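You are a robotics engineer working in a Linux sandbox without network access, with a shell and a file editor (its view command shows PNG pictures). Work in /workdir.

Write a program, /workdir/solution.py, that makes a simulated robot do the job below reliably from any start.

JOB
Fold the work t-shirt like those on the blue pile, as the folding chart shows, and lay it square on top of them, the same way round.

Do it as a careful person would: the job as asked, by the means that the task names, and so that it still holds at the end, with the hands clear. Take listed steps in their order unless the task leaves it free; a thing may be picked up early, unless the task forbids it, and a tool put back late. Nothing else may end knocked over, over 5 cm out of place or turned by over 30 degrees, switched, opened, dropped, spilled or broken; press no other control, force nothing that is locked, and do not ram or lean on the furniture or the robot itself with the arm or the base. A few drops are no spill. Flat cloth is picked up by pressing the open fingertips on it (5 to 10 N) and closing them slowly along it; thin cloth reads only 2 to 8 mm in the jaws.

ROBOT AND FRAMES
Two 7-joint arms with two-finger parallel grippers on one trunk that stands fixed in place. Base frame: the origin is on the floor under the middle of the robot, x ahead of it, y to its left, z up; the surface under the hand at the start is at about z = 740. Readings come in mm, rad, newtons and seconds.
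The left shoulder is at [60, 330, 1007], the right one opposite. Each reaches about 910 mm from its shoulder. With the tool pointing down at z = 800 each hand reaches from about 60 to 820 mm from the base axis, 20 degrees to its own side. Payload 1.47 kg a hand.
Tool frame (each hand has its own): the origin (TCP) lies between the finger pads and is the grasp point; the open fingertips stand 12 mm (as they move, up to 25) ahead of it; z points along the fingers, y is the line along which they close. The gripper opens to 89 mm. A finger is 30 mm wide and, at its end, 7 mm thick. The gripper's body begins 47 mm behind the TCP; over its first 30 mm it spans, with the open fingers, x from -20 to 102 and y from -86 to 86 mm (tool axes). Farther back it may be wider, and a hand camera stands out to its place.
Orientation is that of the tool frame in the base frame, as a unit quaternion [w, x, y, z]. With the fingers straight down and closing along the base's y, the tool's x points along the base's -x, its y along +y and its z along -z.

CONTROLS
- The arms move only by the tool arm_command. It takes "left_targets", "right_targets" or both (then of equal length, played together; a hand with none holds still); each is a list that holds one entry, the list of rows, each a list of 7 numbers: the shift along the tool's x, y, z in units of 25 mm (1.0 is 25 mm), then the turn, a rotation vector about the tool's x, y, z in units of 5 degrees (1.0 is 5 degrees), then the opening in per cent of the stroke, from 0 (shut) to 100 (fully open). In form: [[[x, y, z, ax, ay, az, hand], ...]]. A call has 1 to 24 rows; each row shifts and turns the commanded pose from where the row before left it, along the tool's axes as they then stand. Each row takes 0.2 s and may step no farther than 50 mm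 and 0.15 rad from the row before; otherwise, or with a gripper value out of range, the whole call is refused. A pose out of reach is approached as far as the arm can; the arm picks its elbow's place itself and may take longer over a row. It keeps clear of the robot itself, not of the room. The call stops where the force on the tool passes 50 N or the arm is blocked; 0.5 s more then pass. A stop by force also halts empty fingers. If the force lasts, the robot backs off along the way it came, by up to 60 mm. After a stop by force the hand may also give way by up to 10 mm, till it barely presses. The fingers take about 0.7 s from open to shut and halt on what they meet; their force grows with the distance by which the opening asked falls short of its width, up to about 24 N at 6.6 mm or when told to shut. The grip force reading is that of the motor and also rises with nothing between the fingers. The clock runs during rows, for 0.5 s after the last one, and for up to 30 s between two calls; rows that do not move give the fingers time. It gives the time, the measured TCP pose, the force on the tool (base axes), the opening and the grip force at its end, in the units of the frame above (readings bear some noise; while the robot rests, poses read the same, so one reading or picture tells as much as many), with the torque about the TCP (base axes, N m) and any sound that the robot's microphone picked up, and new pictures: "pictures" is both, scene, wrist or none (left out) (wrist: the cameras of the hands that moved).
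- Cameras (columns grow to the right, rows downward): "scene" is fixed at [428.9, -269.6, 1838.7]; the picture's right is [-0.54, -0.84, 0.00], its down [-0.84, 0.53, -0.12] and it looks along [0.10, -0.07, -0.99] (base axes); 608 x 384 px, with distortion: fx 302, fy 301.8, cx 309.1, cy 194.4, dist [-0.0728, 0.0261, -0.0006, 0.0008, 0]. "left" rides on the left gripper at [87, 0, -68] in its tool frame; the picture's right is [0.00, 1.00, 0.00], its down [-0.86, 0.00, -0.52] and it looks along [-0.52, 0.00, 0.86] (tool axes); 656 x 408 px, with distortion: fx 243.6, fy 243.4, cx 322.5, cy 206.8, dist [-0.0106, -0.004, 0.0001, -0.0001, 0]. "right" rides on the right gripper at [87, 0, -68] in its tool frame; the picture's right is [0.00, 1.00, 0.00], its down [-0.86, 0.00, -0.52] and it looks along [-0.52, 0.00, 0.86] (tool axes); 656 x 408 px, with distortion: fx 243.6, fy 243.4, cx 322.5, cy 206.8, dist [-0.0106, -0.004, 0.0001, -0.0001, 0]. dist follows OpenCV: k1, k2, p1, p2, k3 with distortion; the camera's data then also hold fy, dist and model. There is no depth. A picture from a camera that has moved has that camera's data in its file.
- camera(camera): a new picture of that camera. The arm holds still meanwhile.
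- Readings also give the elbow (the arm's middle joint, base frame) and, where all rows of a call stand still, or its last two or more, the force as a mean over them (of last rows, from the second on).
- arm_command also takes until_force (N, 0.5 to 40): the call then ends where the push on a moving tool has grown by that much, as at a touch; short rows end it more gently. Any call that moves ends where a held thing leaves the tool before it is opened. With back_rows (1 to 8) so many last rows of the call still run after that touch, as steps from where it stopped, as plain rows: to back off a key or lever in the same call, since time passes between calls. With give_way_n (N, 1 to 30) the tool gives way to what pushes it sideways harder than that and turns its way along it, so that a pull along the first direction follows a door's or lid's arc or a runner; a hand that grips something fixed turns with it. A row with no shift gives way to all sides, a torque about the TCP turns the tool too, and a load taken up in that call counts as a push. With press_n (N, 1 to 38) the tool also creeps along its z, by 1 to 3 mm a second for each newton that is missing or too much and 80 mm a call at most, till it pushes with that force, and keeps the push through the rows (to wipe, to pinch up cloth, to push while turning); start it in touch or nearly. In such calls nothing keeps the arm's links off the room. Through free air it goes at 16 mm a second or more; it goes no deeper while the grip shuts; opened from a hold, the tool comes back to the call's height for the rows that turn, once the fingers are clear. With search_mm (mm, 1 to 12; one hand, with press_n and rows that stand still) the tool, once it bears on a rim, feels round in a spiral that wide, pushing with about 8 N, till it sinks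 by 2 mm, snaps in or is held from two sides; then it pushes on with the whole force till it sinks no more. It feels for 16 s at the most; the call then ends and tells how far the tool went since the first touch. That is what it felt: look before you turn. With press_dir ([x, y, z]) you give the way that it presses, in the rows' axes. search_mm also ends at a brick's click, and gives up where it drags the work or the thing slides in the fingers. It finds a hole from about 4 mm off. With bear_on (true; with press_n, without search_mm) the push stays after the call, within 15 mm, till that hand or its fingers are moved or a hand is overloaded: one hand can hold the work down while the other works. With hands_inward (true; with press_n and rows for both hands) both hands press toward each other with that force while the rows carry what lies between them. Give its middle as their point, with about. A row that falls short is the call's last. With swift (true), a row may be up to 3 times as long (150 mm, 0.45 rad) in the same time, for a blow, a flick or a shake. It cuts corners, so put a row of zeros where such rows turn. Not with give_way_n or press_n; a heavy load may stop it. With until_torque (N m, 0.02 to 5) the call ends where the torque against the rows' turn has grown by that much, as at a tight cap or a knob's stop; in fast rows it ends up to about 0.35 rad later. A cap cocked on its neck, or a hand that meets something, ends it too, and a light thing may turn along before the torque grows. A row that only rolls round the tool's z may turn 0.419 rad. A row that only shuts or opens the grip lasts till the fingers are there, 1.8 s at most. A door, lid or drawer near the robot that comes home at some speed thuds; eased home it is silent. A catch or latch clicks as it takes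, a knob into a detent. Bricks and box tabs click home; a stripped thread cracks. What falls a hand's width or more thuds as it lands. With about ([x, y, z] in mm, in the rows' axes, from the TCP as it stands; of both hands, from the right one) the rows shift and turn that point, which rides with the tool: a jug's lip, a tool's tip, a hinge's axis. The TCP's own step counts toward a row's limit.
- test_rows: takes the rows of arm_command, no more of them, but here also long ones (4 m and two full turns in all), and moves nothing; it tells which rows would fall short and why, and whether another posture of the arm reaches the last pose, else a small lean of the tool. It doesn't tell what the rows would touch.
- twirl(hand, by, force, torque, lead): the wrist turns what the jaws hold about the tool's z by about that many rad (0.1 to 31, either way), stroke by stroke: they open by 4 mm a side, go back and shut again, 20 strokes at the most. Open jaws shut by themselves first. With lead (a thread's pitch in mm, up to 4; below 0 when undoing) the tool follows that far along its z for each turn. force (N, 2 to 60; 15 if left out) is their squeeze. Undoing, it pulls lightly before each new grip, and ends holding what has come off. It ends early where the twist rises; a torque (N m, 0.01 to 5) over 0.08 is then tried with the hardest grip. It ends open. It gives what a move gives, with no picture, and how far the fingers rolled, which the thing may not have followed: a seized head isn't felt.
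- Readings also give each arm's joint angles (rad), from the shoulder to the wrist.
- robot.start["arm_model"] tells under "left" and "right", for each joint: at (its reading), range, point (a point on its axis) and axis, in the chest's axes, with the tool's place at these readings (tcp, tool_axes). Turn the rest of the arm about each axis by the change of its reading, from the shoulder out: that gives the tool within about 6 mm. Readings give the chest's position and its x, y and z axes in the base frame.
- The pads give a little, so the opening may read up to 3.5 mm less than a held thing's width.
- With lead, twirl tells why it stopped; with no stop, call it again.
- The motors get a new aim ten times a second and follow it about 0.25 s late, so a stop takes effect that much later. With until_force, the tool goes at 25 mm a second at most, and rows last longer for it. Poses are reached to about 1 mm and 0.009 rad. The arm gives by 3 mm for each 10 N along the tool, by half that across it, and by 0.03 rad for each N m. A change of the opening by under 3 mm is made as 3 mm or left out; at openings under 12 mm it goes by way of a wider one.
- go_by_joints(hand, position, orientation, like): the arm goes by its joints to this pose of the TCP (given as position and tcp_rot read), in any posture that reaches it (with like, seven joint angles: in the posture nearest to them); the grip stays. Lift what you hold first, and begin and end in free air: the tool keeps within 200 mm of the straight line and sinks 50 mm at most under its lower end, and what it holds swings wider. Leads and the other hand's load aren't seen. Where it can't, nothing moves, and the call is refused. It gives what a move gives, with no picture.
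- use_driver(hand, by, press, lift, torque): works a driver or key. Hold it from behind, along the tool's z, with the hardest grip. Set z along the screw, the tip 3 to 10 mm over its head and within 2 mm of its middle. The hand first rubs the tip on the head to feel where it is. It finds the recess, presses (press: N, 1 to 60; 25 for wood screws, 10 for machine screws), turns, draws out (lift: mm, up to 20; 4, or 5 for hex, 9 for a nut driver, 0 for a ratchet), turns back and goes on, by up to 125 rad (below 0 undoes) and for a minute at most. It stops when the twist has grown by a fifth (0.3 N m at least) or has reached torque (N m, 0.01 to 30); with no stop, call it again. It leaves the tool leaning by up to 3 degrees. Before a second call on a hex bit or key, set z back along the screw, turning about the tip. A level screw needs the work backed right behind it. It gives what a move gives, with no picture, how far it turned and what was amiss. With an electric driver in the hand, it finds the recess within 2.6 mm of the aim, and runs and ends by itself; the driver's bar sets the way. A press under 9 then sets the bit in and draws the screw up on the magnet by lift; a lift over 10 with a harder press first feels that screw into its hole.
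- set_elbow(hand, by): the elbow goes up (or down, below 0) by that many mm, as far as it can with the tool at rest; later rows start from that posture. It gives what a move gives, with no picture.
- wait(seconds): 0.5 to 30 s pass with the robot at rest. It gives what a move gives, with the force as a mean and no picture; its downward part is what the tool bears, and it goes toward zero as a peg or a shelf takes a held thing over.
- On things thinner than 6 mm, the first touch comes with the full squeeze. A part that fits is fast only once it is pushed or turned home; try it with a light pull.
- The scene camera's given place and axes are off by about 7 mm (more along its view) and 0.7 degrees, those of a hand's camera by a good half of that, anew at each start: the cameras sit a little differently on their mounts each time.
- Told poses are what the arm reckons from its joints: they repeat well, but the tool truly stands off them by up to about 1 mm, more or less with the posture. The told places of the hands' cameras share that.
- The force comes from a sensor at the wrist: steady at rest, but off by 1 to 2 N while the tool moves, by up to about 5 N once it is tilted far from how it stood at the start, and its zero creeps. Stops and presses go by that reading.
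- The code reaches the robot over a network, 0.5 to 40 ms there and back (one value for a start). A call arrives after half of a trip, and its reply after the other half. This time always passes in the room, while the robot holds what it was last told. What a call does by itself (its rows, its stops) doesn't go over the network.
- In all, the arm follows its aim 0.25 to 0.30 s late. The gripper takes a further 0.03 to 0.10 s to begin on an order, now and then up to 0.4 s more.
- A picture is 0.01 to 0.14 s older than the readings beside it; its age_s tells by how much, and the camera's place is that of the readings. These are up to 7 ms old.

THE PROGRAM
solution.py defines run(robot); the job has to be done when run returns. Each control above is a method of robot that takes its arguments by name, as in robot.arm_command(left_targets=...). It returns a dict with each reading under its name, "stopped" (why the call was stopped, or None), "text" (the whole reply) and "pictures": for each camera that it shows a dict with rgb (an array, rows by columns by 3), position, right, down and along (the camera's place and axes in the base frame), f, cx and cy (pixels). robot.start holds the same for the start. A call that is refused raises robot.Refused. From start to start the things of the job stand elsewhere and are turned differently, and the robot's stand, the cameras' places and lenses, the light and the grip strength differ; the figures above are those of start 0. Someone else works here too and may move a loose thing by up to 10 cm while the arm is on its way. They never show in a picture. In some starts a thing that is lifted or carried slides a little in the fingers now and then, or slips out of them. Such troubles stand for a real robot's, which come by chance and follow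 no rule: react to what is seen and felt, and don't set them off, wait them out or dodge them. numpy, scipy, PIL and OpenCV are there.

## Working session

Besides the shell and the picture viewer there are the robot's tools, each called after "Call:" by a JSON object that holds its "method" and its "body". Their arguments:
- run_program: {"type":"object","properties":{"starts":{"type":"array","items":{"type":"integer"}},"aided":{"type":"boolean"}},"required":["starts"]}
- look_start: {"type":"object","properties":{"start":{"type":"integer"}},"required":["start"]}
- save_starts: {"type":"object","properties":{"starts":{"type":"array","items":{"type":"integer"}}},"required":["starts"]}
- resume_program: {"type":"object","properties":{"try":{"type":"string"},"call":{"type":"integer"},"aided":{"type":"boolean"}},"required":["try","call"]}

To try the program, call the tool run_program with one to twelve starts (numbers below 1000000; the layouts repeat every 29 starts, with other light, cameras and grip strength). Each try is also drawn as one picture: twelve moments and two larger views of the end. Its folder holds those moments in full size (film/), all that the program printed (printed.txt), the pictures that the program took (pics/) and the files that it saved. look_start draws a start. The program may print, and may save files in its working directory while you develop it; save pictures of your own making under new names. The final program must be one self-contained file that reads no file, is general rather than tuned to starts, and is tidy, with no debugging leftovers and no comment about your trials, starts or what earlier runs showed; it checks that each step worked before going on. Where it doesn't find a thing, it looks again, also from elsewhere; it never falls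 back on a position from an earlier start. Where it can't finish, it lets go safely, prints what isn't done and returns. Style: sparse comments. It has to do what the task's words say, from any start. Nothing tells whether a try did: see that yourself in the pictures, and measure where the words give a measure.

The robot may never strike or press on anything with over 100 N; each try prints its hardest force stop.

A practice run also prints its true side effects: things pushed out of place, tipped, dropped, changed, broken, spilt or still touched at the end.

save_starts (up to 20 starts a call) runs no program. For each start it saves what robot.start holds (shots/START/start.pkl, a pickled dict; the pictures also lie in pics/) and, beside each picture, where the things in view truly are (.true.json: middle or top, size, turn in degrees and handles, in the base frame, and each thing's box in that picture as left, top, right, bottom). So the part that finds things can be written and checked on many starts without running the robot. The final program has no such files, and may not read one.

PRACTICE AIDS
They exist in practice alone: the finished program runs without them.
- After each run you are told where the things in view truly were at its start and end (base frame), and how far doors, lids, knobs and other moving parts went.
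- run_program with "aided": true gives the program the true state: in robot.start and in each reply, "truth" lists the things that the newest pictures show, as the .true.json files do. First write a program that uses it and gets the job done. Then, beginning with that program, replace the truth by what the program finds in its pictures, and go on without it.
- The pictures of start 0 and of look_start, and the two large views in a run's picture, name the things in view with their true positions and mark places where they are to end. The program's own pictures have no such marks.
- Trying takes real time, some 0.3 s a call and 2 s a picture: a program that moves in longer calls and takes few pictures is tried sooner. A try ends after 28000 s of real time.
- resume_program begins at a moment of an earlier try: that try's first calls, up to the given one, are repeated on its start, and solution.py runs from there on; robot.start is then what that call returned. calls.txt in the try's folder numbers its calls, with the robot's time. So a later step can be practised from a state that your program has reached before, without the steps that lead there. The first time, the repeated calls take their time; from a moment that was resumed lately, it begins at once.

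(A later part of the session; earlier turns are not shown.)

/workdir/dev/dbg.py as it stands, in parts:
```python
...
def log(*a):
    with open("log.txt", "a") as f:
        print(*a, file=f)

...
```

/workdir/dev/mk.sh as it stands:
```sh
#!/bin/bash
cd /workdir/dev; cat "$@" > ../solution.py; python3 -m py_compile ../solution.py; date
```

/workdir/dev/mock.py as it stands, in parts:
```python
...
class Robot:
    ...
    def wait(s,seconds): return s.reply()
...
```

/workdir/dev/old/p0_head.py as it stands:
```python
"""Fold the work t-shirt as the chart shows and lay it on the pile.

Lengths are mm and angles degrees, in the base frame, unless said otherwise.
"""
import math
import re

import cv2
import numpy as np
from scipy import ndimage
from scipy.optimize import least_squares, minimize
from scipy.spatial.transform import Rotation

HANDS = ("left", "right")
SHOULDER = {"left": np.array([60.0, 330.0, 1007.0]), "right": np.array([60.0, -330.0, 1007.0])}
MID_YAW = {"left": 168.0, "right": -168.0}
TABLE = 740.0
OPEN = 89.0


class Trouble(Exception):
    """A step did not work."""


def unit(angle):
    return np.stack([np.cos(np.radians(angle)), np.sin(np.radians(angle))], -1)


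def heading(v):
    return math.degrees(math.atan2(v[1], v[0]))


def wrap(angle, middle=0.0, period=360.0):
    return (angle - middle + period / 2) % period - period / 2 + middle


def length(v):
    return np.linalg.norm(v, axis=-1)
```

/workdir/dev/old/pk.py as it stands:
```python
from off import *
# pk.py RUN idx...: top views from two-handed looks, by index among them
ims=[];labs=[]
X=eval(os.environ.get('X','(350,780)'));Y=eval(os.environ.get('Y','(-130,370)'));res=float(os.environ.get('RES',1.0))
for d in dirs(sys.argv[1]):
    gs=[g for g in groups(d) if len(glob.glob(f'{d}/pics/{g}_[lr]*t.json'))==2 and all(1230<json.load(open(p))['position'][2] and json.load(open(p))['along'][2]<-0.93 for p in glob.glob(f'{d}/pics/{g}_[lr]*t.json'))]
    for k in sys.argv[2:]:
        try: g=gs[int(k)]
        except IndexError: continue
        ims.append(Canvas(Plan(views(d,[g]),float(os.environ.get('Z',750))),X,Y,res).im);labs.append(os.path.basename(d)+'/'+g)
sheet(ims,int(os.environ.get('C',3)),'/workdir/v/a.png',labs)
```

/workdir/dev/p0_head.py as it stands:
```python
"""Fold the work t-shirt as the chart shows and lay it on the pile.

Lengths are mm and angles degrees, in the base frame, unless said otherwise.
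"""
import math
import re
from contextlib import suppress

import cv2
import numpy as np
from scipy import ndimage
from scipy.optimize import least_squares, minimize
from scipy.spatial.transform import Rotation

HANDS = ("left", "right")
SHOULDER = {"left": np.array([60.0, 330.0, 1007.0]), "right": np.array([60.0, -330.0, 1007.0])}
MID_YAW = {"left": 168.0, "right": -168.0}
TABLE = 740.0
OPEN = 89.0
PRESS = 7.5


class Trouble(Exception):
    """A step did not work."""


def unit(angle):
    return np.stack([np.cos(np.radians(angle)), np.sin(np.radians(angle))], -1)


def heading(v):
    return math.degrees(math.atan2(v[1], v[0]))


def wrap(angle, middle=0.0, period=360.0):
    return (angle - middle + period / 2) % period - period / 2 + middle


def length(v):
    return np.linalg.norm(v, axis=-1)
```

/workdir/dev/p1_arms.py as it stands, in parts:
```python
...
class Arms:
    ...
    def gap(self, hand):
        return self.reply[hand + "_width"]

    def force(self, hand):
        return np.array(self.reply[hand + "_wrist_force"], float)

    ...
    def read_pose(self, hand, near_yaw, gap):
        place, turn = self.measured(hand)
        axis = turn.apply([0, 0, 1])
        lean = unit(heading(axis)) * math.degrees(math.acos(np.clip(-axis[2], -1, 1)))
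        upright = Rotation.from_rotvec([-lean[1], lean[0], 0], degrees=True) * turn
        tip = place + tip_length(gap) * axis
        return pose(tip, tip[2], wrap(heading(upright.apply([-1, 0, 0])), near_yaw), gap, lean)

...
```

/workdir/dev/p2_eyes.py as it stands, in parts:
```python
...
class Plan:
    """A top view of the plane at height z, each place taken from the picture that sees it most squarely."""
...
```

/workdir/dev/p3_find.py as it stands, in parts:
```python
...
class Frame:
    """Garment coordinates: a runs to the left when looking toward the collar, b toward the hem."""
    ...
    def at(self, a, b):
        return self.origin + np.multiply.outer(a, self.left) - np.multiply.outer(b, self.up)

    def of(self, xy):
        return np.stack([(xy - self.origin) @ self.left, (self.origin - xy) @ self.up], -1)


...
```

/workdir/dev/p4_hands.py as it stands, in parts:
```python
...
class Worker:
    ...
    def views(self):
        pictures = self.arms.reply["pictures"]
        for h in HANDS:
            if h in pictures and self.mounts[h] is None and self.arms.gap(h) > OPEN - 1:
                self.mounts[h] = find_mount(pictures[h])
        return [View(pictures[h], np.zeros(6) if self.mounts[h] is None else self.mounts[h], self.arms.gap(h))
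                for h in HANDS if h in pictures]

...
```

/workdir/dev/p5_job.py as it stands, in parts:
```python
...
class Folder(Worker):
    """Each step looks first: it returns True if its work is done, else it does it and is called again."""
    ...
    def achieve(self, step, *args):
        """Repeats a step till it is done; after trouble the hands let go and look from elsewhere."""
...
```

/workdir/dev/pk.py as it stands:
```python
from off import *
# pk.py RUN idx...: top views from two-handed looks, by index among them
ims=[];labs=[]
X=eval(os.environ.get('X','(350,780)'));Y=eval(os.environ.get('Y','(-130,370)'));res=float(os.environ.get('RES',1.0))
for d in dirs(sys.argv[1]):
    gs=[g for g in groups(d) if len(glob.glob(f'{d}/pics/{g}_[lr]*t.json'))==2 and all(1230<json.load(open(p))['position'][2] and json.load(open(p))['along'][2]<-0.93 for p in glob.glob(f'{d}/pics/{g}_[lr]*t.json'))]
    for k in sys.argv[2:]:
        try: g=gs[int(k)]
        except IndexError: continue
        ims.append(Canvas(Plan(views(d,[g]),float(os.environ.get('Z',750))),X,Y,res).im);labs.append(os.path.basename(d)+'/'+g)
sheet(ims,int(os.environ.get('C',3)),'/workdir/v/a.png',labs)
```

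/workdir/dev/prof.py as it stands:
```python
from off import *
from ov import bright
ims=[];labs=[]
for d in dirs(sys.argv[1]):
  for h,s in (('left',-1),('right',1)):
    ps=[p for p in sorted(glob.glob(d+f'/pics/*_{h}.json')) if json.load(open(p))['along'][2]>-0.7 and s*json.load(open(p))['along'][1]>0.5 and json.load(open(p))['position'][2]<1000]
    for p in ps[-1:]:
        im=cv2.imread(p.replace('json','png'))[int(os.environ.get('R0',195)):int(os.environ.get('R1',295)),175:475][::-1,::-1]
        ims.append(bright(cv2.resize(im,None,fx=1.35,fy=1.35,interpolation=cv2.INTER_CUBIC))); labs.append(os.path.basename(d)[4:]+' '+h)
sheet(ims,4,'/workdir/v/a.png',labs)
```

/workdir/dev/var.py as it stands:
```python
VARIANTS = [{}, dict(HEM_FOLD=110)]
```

View /workdir/runs/040_start1142/film.png

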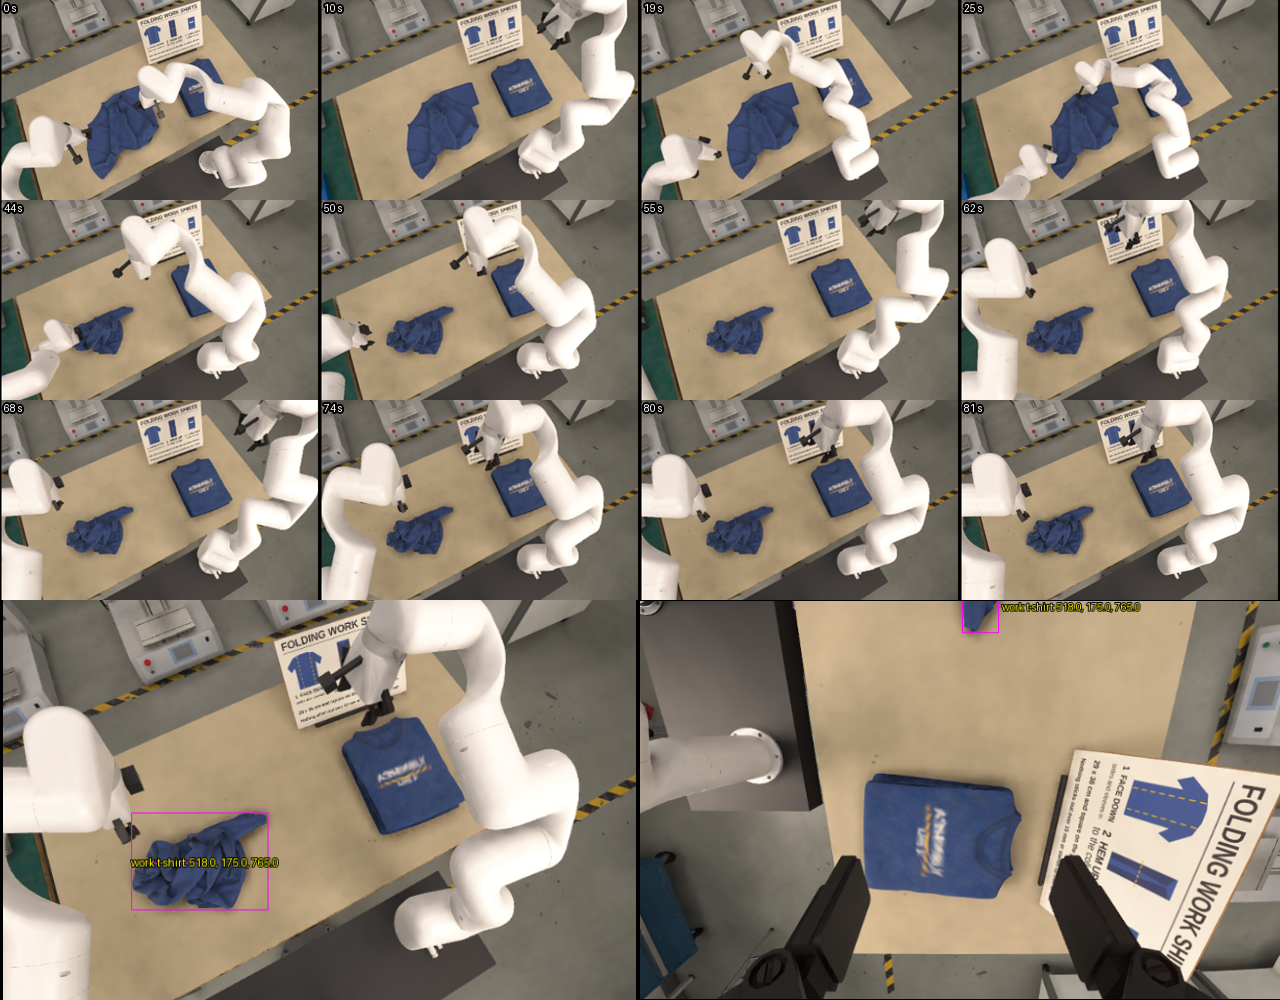

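```bash
cd /workdir/runs; sed -n 10,24p 040_start1142/calls.txt | cut -c1-260; ls 040_start1142 040_start1142/film; cd ../dev; RES=1.7 X="(150,850)" Y="(-230,620)" C=3 python3 pk.py 040_start1150 2 3 4; cp ../v/a.png ../v/b.png; RES=2.2 X="(150,850)" Y="(-230,620)" C=4 python3 pk.py 040_start1152 2 3 4 5; python3 -c "
import cv2,numpy as np
a=cv2.imread('/workdir/v/b.png');b=cv2.imread('/workdir/v/a.png');w=max(a.shape[1],b.shape[1])
p=lambda i:np.pad(i,((0,0),(0,w-i.shape[1]),(0,0)))
cv2.imwrite('/workdir/v/a.png',np.vstack([p(a),p(b)]))"
```

```text
10 25.4 s arm_command
11 28.6 s arm_command
12 44.2 s arm_command
13 45.9 s arm_command
14 47.6 s go_by_joints
15 49.9 s arm_command
16 51.0 s go_by_joints
17 52.6 s arm_command
18 54.4 s go_by_joints
19 55.5 s go_by_joints
20 56.9 s arm_command
21 59.6 s arm_command
22 62.1 s arm_command
23 63.2 s go_by_joints
24 65.0 s arm_command
040_start1142:
calls.txt
film
film.png
log.txt
pics
printed.txt
solution.py

040_start1142/film:
00_0s.png
01_10s.png
02_19s.png
03_25s.png
04_44s.png
05_50s.png
06_55s.png
07_62s.png
08_68s.png
09_74s.png
10_80s.png
11_81s.png
```

View /workdir/v/a.png

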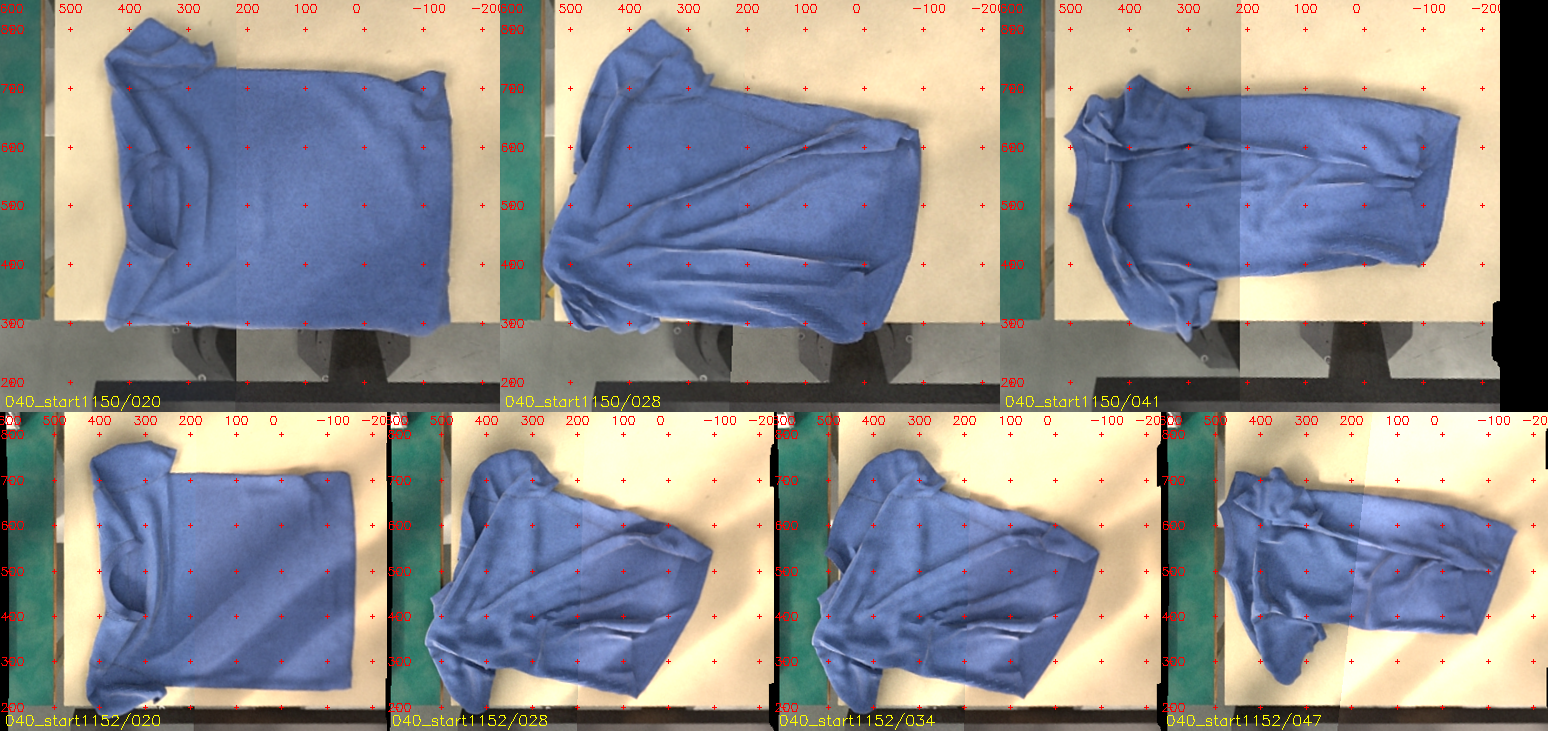

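```bash
cd /workdir/dev; sed -n 16,30p ../runs/040_start1150/calls.txt; grep -n "refit" ../runs/040_start115[02]/log.txt | head; R0=195 R1=295 python3 prof.py 040; cp ../v/a.png ../v/b.png; python3 fin.py 040 end; python3 skew.py 040 | tail -1
cat > exp.py <<'E'

def run(robot):
    r = robot.start
    print({k: r[k] for k in r if "width" in k or "force" in k}, r["stopped"])
    r = robot.wait(seconds=1.0)
    print({k: r[k] for k in r if "width" in k or "force" in k})
    for c in ("scene", "left", "right"):
        robot.camera(camera=c)
E
./mk.sh p0_head.py exp.py
```

```text
16 47.0 s go_by_joints
17 52.3 s arm_command
18 57.6 s arm_command
19 59.5 s arm_command
20 63.7 s arm_command
21 67.0 s arm_command
22 68.2 s arm_command
23 69.1 s arm_command
24 70.0 s arm_command
25 72.2 s arm_command
26 73.5 s arm_command
27 76.0 s arm_command
28 78.8 s arm_command
29 80.8 s arm_command
30 83.6 s arm_command
../runs/040_start1150/log.txt:6:refit [514. 528.] 87.5 0.95
../runs/040_start1150/log.txt:10:refit [506. 537.] 80.9 0.66
../runs/040_start1150/log.txt:15:refit [567. 508.] 90.1 0.74
../runs/040_start1152/log.txt:6:refit [484. 514.] 89.2 0.94
../runs/040_start1152/log.txt:11:refit [491. 529.] 76.5 0.51
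../runs/040_start1152/log.txt:16:refit [563. 502.] 86.2 0.74
040_start1141 {} corners [[-162, 35, 2], [135, 23, 15], [124, 357, 14], [-129, 362, 12]] neck [-20.  16.] top 39.0
040_start1143 {} corners [[-134, 347, 24], [-163, 43, 2], [145, 38, 7], [132, 356, 11]] neck [-18.  23.] top 34.0
040_start1144 {'HEM_FOLD': 110} corners [[-155, 39, 18], [137, 35, 17], [137, 341, 18], [-120, 349, 31]] neck [-11.  21.] top 38.0
040_start1145 {'HEM_FOLD': 110} corners [[-147, 12, -2], [140, 18, 9], [120, 353, 12], [-134, 347, 21]] neck [-14.   0.] top 35.0
040_start1146 {} corners [[-134, 35, 26], [146, 41, 18], [128, 354, 8], [-142, 357, 21]] neck [ 2. 21.] top 32.0
040_start1147 {} corners [[-146, 20, 22], [166, 42, 8], [128, 359, 12], [-137, 350, 14]] neck [19. 11.] top 39.0
040_start1148 {'HEM_FOLD': 110} corners [[-159, 26, 4], [154, 22, 0], [123, 354, 7], [-134, 350, 5]] neck [10.  7.] top 37.0
040_start1149 {'HEM_FOLD': 110} corners [[-154, 13, -3], [154, 25, -9], [130, 352, 21], [-142, 342, 23]] neck [-9. -5.] top 36.0
040_start1151 {} corners [[-135, 362, 25], [-149, 20, 14], [133, 16, 15], [134, 353, 16]] neck [2. 1.] top 38.0
[ 2.87 -1.41  0.64 -3.05 -3.3   0.96 10.26 -2.92 -7.44] [ 8.24  4.84  1.15 13.13 14.35  9.17  9.02  5.48  7.84]
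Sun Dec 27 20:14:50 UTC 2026
```

Call:
{"method": "resume_program", "body": {"try": "040_start1142", "call": 11, "aided": true}}

```text
start 1142: the program ran to its end; ended at 30 s after 4 calls; force stops 0; side effects: ws tee is still touched; picture: runs/041_start1142/film.png
truly, at the start (base frame, mm): work t-shirt middle [479.0, 3.0, 751.0], its own corners (two of the hem, then the upper outer ends) [[621.0, 60.0, 766.0], [356.0, 80.0, 790.0], [673.0, -244.0, 741.0], [279.0, 259.0, 741.0]], the middle of its top edge [624.0, 135.0, 742.0], 47% lying open; folded work t-shirt middle [489.0, -524.0, 789.0], turned -95.0 degrees; folded work t-shirt middle [506.0, -530.0, 769.0], turned -94.0 degrees
truly, at the end (base frame, mm): work t-shirt middle [508.0, 153.0, 851.0], its own corners (two of the hem, then the upper outer ends) [[585.0, 68.0, 790.0], [396.0, 210.0, 742.0], [573.0, -61.0, 752.0], [511.0, 321.0, 1043.0]], the middle of its top edge [564.0, 225.0, 920.0], 17% lying open
{'left_wrist_force': [0.0, -0.1, -1.0], 'left_width': 3.3, 'left_grip_force': 28.2, 'right_wrist_force': [0.3, -0.2, -0.6], 'right_width': 0.0, 'right_grip_force': 22.0} stopped in row 12 (right hand): the held thing left the tool; the commanded pose is now the measured one
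{'left_wrist_force': [-0.1, 0.0, -0.9], 'left_mean force': [-0.09, -0.03, -0.92], 'left_width': 3.3, 'left_grip_force': 27.6, 'right_wrist_force': [0.0, -0.1, -0.2], 'right_mean force': [0.09, -0.05, -0.13], 'right_width': 0.0, 'right_grip_force': 23.3}
```

View /workdir/v/a.png

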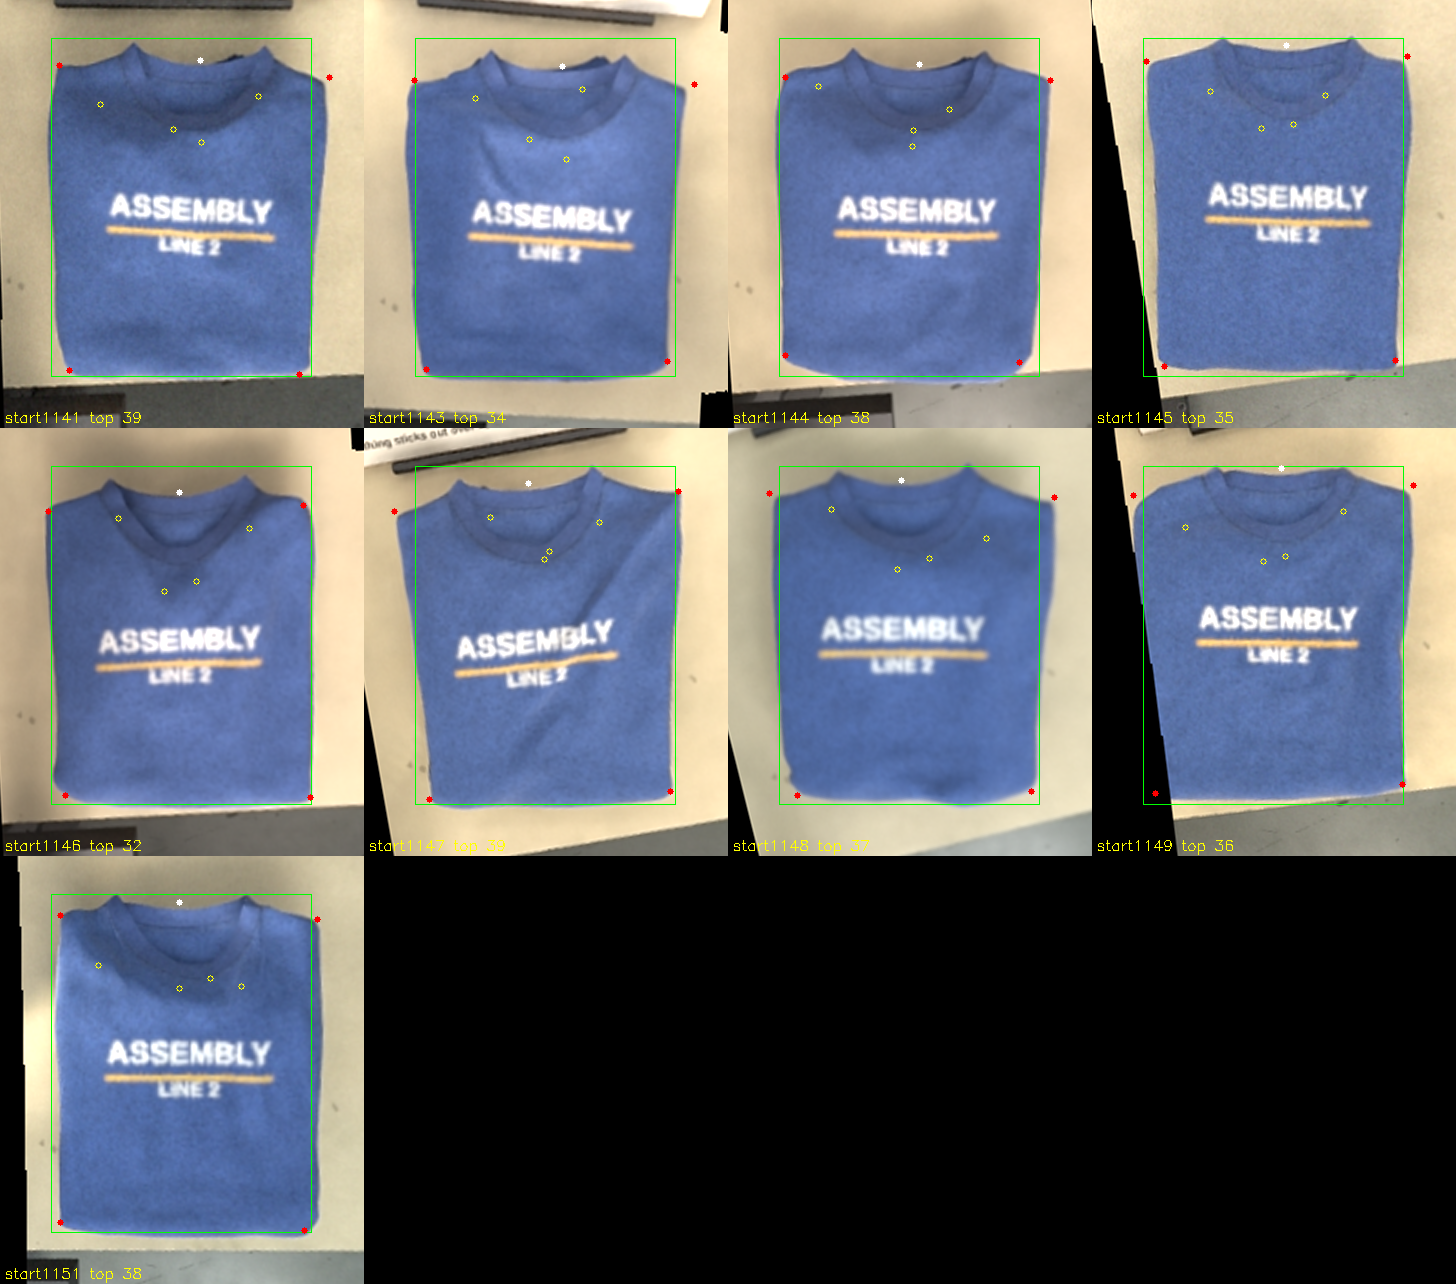

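View /workdir/v/b.png

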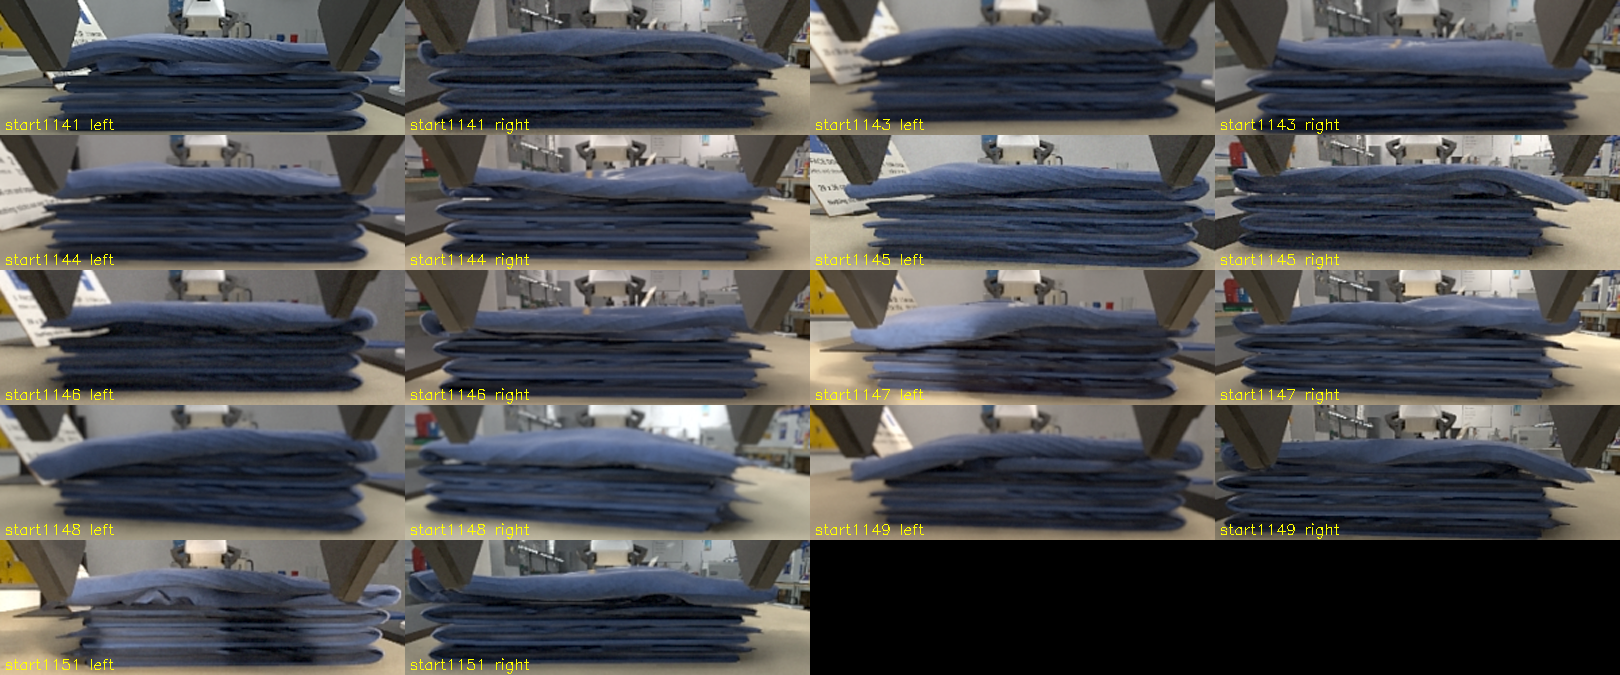

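```bash
cd /workdir/dev; sed -n 13,17p ../runs/040_start1150/calls.txt; sed -n 13,17p ../runs/040_start1152/calls.txt; cat > exp.py <<'E'

import pickle
STATES = {514: ((514, 528), 87.5, 296), 484: ((484, 514), 89.2, 196)}
def run(robot):
    W = Folder(robot); A = W.arms
    key = min(STATES, key=lambda k: abs(k - robot.start["right_position"][0]))
    o, ang, W.near = STATES[key]
    W.shirt = Frame(o, ang)
    W.plan = Plan(W.views())
    log("start", robot.start["right_position"], robot.start["time_s"])
    _move = A.move
    def split(*legs, **k):
        if len(legs) < 8:
            return _move(*legs, **k)
        for leg in legs:
            parts = [leg]
            if "step" in leg and "left" in leg:
                p0 = A.at["left"]; n = max(1, round(length(leg["left"][:2] - p0[:2]) / 30))
                parts = [{"left": p0 + (leg["left"] - p0) * (i + 1) / n, "step": leg["step"]} for i in range(n)]
            for part in parts:
                _move(part, **k)
                log("  ", W.shirt.of(A.at["left"][:2]).round(), "z %.1f" % (A.at["left"][2] - TABLE), "true z %.1f" % (A.read_pose("left", 180, A.gap("left"))[2] - TABLE), "w", A.gap("left"), "L", A.force("left"), "R", A.force("right"))
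    if SPLIT:
        A.move = split
    W.achieve(W.open_shoulders)
SPLIT = True
E
./mk.sh p0_head.py p1_arms.py p2_eyes.py p3_find.py p4_hands.py p5_job.py dbg.py var.py exp.py
```

```text
13 37.5 s arm_command
14 40.2 s arm_command
15 44.5 s arm_command
16 47.0 s go_by_joints
17 52.3 s arm_command
13 37.2 s arm_command
14 39.3 s arm_command
15 43.7 s arm_command
16 46.4 s go_by_joints
17 51.8 s arm_command
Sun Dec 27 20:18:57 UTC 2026
```

Call:
{"method": "resume_program", "body": {"try": "040_start1150", "call": 15, "aided": true}}

```text
start 1150: the program ran to its end; ended at 81 s after 26 calls; force stops 0; side effects: none; picture: runs/042_start1150/film.png
truly, at the start (base frame, mm): work t-shirt middle [530.0, -23.0, 751.0], its own corners (two of the hem, then the upper outer ends) [[678.0, 18.0, 766.0], [416.0, 68.0, 790.0], [694.0, -290.0, 741.0], [361.0, 255.0, 741.0]], the middle of its top edge [689.0, 92.0, 742.0], 47% lying open
truly, at the end (base frame, mm): work t-shirt middle [506.0, 207.0, 738.0], its own corners (two of the hem, then the upper outer ends) [[730.0, -129.0, 742.0], [298.0, -120.0, 714.0], [258.0, 378.0, 624.0], [821.0, 364.0, 748.0]], the middle of its top edge [507.0, 453.0, 768.0], 83% lying open
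```

```bash
cd /workdir/runs; cut -c1-200 042*/log.txt
```

```text
start [505.4, -31.7, 1202.2] 44.5
-- open_shoulders t=44
lack -128 71
lack 128 83
   [-128.  194.] z 60.0 true z 59.9 w 0.0 L [ 0.3  0.4 -0.2] R [0.  0.1 0.2]
   [-128.  194.] z 30.0 true z 30.8 w 0.0 L [-0.2  0.5 -0.1] R [0.  0.  0.1]
   [-128.  189.] z 7.5 true z 7.0 w 0.0 L [-0.2  0.5  0.1] R [-0.4 -0.5  1.8]
   [-128.  165.] z 7.0 true z 6.6 w 0.0 L [0.  0.5 0.2] R [-0.4 -0.5  2.6]
   [-128.  140.] z 6.5 true z 6.3 w 0.0 L [-0.1  1.  -0.2] R [-0.5 -0.6  2.6]
   [-128.  116.] z 11.5 true z 11.2 w 0.0 L [ 0.2  0.2 -0.2] R [-0.4 -0.5  2.6]
   [-128.   91.] z 16.4 true z 16.0 w 0.0 L [-0.3  0.4  0. ] R [-0.4 -0.7  2.4]
   [-128.   61.] z 15.7 true z 15.9 w 0.0 L [0.2 0.3 0.1] R [-0.3 -0.6  2.5]
   [-128.   32.] z 15.1 true z 16.1 w 0.0 L [ 0.1  0.  -0.2] R [-0.3 -0.5  2.4]
   [-128.    2.] z 14.4 true z 13.5 w 0.0 L [ 0.3  0.3 -0.2] R [-0.4 -0.6  2.3]
   [-128.  -13.] z 45.0 true z 45.5 w 19.9 L [0.2 0.2 0.1] R [-0.2 -0.4  2.4]
   [-128.  -13.] z 75.0 true z 74.7 w 19.9 L [ 0.1  0.4 -0.5] R [ 0.1 -0.4 -0.9]
   [128. 219.] z 60.0 true z 60.2 w 0.0 L [-0.2  0.2  0.2] R [-0.2 -0.1  0.2]
   [128. 219.] z 30.0 true z 30.1 w 0.0 L [-0.2  0.4 -0.1] R [-0.9  0.2  0. ]
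   [128. 214.] z 7.5 true z 7.8 w 0.0 L [0.4 0.5 0.1] R [-0.6  0.2  2.8]
   [128. 187.] z 7.0 true z 7.3 w 0.0 L [0.1 0.1 0.3] R [-0.8  0.2  3.1]
   [128. 160.] z 6.5 true z 5.7 w 0.0 L [-0.2  0.2  0.1] R [-0.5  0.3  3.5]
   [128. 131.] z 12.3 true z 12.2 w 0.0 L [ 0.   0.7 -0.1] R [-0.2  0.1  3.5]
   [128. 102.] z 18.2 true z 18.1 w 0.0 L [-0.3  0.  -0.1] R [-0.3  0.   3.9]
   [128.  69.] z 17.5 true z 18.1 w 0.0 L [0.  0.5 0.1] R [-0.3 -0.3  3.9]
   [128.  36.] z 16.8 true z 16.6 w 0.0 L [ 0.4  0.1 -0.1] R [-0.5  0.   3.6]
   [128.   2.] z 16.2 true z 16.4 w 0.0 L [ 0.4 -0.1  0. ] R [-0.4  0.1  3.5]
   [128. -13.] z 45.0 true z 45.0 w 20.4 L [ 0.2 -0.2 -0.2] R [-0.6  0.2  3.6]
   [128. -13.] z 75.0 true z 75.1 w 20.4 L [ 0.   0.1 -0.1] R [-0.4  0.2 -0.1]
refit [516. 512.] 87.4 0.63
```

```bash
cd /workdir/dev; wc -l *.py; cat p0_head.py p1_arms.py
```

```text
  101 dbg.py
   26 exp.py
   36 fin.py
   22 fin2.py
   33 flat.py
   31 mo.py
   44 mock.py
   36 off.py
   12 ov.py
   42 p0_head.py
  180 p1_arms.py
  113 p2_eyes.py
  142 p3_find.py
  141 p4_hands.py
  371 p5_job.py
   11 pk.py
   10 prof.py
   14 pv.py
   11 raw.py
   24 skew.py
   10 t8.py
    9 tail.py
   39 tl.py
    1 var.py
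  289 x6.py
   31 y1.py
 1779 total
"""Fold the work t-shirt as the chart shows and lay it on the pile.

Lengths are mm and angles degrees, in the base frame, unless said otherwise.
"""
import math
import re
from contextlib import suppress

import cv2
import numpy as np
from scipy import ndimage
from scipy.optimize import least_squares, minimize
from scipy.spatial.transform import Rotation

HANDS = ("left", "right")
SHOULDER = {"left": np.array([60.0, 330.0, 1007.0]), "right": np.array([60.0, -330.0, 1007.0])}
MID_YAW = {"left": 168.0, "right": -168.0}
TABLE = 740.0
OPEN = 89.0
PRESS = 7.5


class Trouble(Exception):
    """A step did not work."""


def unit(angle):
    return np.stack([np.cos(np.radians(angle)), np.sin(np.radians(angle))], -1)


def heading(v):
    return math.degrees(math.atan2(v[1], v[0]))


def wrap(angle, middle=0.0, period=360.0):
    return (angle - middle + period / 2) % period - period / 2 + middle


def length(v):
    return np.linalg.norm(v, axis=-1)


# ---------------------------------------------------------------- arms

def pose(xy, z, yaw, gap, lean=(0.0, 0.0)):
    """Middle of the fingertips, turn about the vertical, jaw gap, and the way the tips lean."""
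    return np.array([xy[0], xy[1], z, yaw, gap, lean[0], lean[1]], float)


def changed(p, shift=(0.0, 0.0), z=None, yaw=None, gap=None, lean=None):
    return pose(p[:2] + shift, p[2] if z is None else z, p[3] if yaw is None else yaw,
                p[4] if gap is None else gap, p[5:] if lean is None else lean)


def tip_length(gap):
    return np.interp(gap, [0, 30, 45, 60, 75, OPEN], [24.6, 24.6, 23.6, 21.0, 17.0, 12.5])


def tool_axis(lean):
    size = np.radians(length(lean))[..., None]
    return np.concatenate([np.radians(lean) * np.sinc(size / np.pi), -np.cos(size)], -1)


def reach(hand, poses):
    """The outward way, the lean that the reach demands along it, and how far poses still lie beyond reach."""
    poses = np.atleast_2d(poses)
    tips, back = poses[:, :3] - SHOULDER[hand], 247.0 + tip_length(poses[:, 4])
    outward = tips[:, :2] / length(tips[:, :2])[:, None]
    extra = np.arange(0.0, 110.0, 0.5)
    axis = tool_axis(poses[:, None, 5:] + extra[:, None] * outward[:, None])
    wrist = tips[:, None] - back[:, None, None] * axis
    along = (wrist * axis).sum(-1)
    stretch = np.hypot(along, length(wrist - along[..., None] * axis) - 76.0)
    allowed = -axis[..., 2] > np.cos(np.radians(np.minimum(42.0 + 0.4 * (poses[:, 2:3] - TABLE), 110.0)))
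    stretch[:, 1:][~allowed[:, 1:]] = np.inf
    cramped = np.clip(200.0 - length(wrist[:, 0, :2]), 0.0, 120.0) * (tips[:, 2] < 0)
    lean = extra[np.maximum(stretch, 628.0).argmin(1)] - np.degrees(cramped / back)
    return outward, lean, np.maximum(stretch.min(1) - 630.0, 0.0)


def tool_poses(hand, poses):
    """TCP positions and rotations for poses; the tool leans as far as the reach demands."""
    poses = np.atleast_2d(poses)
    outward, more, beyond = reach(hand, poses)
    lean = poses[:, 5:] + more[:, None] * outward
    reached = poses[:, :3] - np.c_[beyond[:, None] * outward, 0 * beyond]
    tilt = Rotation.from_rotvec(np.c_[lean[:, 1], -lean[:, 0], 0 * more], degrees=True)
    turn = tilt * Rotation.from_euler("z", poses[:, 3], degrees=True) * Rotation.from_rotvec([0, np.pi, 0])
    return reached - tip_length(poses[:, 4])[:, None] * tool_axis(lean), turn


def standing(hand, p, level):
    """The pose at the height that puts the lowest finger corner at a level."""
    axes = tool_poses(hand, changed(p, z=level))[1][0].as_matrix()
    return changed(p, z=level + 14.0 * abs(axes[2, 0]) + (p[4] / 2 + 7.0) * abs(axes[2, 1]))


def jaw_yaw(hand, closing, camera):
    """Yaw that closes the jaws along one heading, with the camera nearest to another."""
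    yaw = wrap(closing + 90.0, camera + 180.0, 180.0)
    return wrap(yaw, MID_YAW[hand])


class Arms:
    """Plays paths of poses as rows and keeps track of where the hands were sent."""

    def __init__(self, robot):
        self.robot, self.reply = robot, robot.start
        self.sent = {h: self.measured(h) for h in HANDS}
        self.at = {h: self.read_pose(h, MID_YAW[h], self.gap(h)) for h in HANDS}

    def measured(self, hand):
        w, x, y, z = self.reply[hand + "_tcp_rot"]
        return np.array(self.reply[hand + "_position"], float), Rotation.from_quat([x, y, z, w])

    def gap(self, hand):
        return self.reply[hand + "_width"]

    def force(self, hand):
        return np.array(self.reply[hand + "_wrist_force"], float)

    def torque(self, hand):
        return 1000.0 * np.array(self.reply[hand + "_ft_torque"], float)

    def read_pose(self, hand, near_yaw, gap):
        place, turn = self.measured(hand)
        axis = turn.apply([0, 0, 1])
        lean = unit(heading(axis)) * math.degrees(math.acos(np.clip(-axis[2], -1, 1)))
        upright = Rotation.from_rotvec([-lean[1], lean[0], 0], degrees=True) * turn
        tip = place + tip_length(gap) * axis
        return pose(tip, tip[2], wrap(heading(upright.apply([-1, 0, 0])), near_yaw), gap, lean)

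    def miss(self, hand):
        return length(self.measured(hand)[0] - tool_poses(hand, self.at[hand])[0][0])

    def sample(self, start, goals, step, least):
        """Poses from start to goals, spaced so that no row is too long for any hand."""
        share = np.linspace(0, 1, 25)
        cost = np.full(24, 1e-6)
        for h, goal in goals.items():
            places, turns = tool_poses(h, start[h] + share[:, None] * (goal - start[h]))
            angles = (turns[:-1].inv() * turns[1:]).magnitude()
            roll_only = abs(goal[3] - start[h][3]) / 24 * math.pi / 180
            cost = np.maximum(cost, np.maximum(length(np.diff(places, axis=0)) / step,
                                               np.maximum(angles, roll_only) / 0.13))
        total = np.r_[0, np.cumsum(cost)]
        count = max(least, math.ceil(total[-1] - 0.02))
        shares = np.interp(np.linspace(0, total[-1], count + 1)[1:], total, share)
        return [{h: start[h] + s * (goals[h] - start[h]) for h in goals} for s in shares]

    def move(self, *legs, step=46.0, pictures=None, **options):
        """Each leg maps hands to poses, and may hold its own "step" and least number of "rows"."""
        hands = [h for h in HANDS if any(h in leg for leg in legs)]
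        here, path = {h: self.at[h] for h in hands}, []
        for leg in legs:
            goals = {h: leg.get(h, here[h]) for h in hands}
            path += self.sample(here, goals, leg.get("step", step), leg.get("rows", 1))
            here = goals
        shortfalls = 0
        while path:
            done = self.send(path[:24], pictures if len(path) <= 24 else None, options)
            if self.reply["stopped"] and "out of reach" not in self.reply["stopped"]:
                if "until_force" in options:
                    return self.reply
                raise Trouble("a move was stopped: " + self.reply["stopped"])
            shortfalls += done < len(path[:24])
            if shortfalls > 5:
                raise Trouble("an arm cannot get where it should")
            path = path[done + 2 * (done < len(path[:24])):] or path[-1:] * (done < len(path[:24]))
        return self.reply

    def send(self, path, pictures, options):
        """One call; gives how many poses of the path were passed."""
        hands = list(path[0])
        aims = {h: tool_poses(h, [p[h] for p in path]) for h in hands}
        rows, trace, passed = {h: [] for h in hands}, {h: [self.sent[h]] for h in hands}, []
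        for k, poses in enumerate(path):
            shift = {h: aims[h][0][k] - trace[h][-1][0] for h in hands}
            turn = {h: (trace[h][-1][1].inv() * aims[h][1][k]).as_rotvec() for h in hands}
            parts = max(1, *(math.ceil(max(length(shift[h]) / 49.5, length(turn[h]) / 0.148)) for h in hands))
            for part in range(min(parts, 24 - len(passed))):
                for h in hands:
                    place, axes = trace[h][-1]
                    rows[h].append([*axes.inv().apply(shift[h] / parts) / 25.0, *np.degrees(turn[h] / parts) / 5.0,
                                    np.clip(100.0 * poses[h][4] / OPEN, 0.0, 100.0)])
                    trace[h].append((place + shift[h] / parts, axes * Rotation.from_rotvec(turn[h] / parts)))
                passed.append(k + (part == parts - 1))
        targets = {h + "_targets": [np.array(rows[h]).tolist()] for h in hands}
        self.reply = self.robot.arm_command(**targets, **options, **({"pictures": pictures} if pictures else {}))
        short = dict(re.findall(r"(left|right) hand out of reach.*?row (\d+)", self.reply["text"]))
        last = min(map(int, short.values()), default=len(passed))
        for h in hands:
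            self.at[h] = path[max(passed[last - 1], 1) - 1][h]
            (place, axes), (aim, aim_axes) = self.measured(h), trace[h][last]
            if h in short:
                self.sent[h] = place, axes
            elif self.reply["stopped"] and not short:
                self.sent[h] = place, axes
                self.at[h] = self.read_pose(h, self.at[h][3], self.at[h][4])
            elif length(self.force(h)) < 2.5:
                self.sent[h] = (aim + place) / 2, aim_axes * Rotation.from_rotvec((aim_axes.inv() * axes).as_rotvec() / 2)
            else:
                self.sent[h] = aim, aim_axes
        return passed[last - 1]

    def reposture(self, hand, goal):
        """Go to a pose in free air with the elbow straight above the arm."""
        (place,), turn = tool_poses(hand, goal)
        side = -1.0 if hand == "left" else 1.0
        bearing = heading(place - SHOULDER[hand])
        like = [math.radians(side * bearing), -0.1, 0.0, 1.7, 0.0, 1.5,
                math.radians(side * (bearing - goal[3]) - 180.0)]
        x, y, z, w = turn[0].as_quat().tolist()
        try:
            self.reply = self.robot.go_by_joints(hand=hand, position=place.tolist(), orientation=[w, x, y, z], like=like)
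        except self.robot.Refused:
            return self.move({hand: goal})
        self.sent[hand] = self.measured(hand)
        self.at[hand] = changed(goal, gap=self.at[hand][4])
        return self.reply
```

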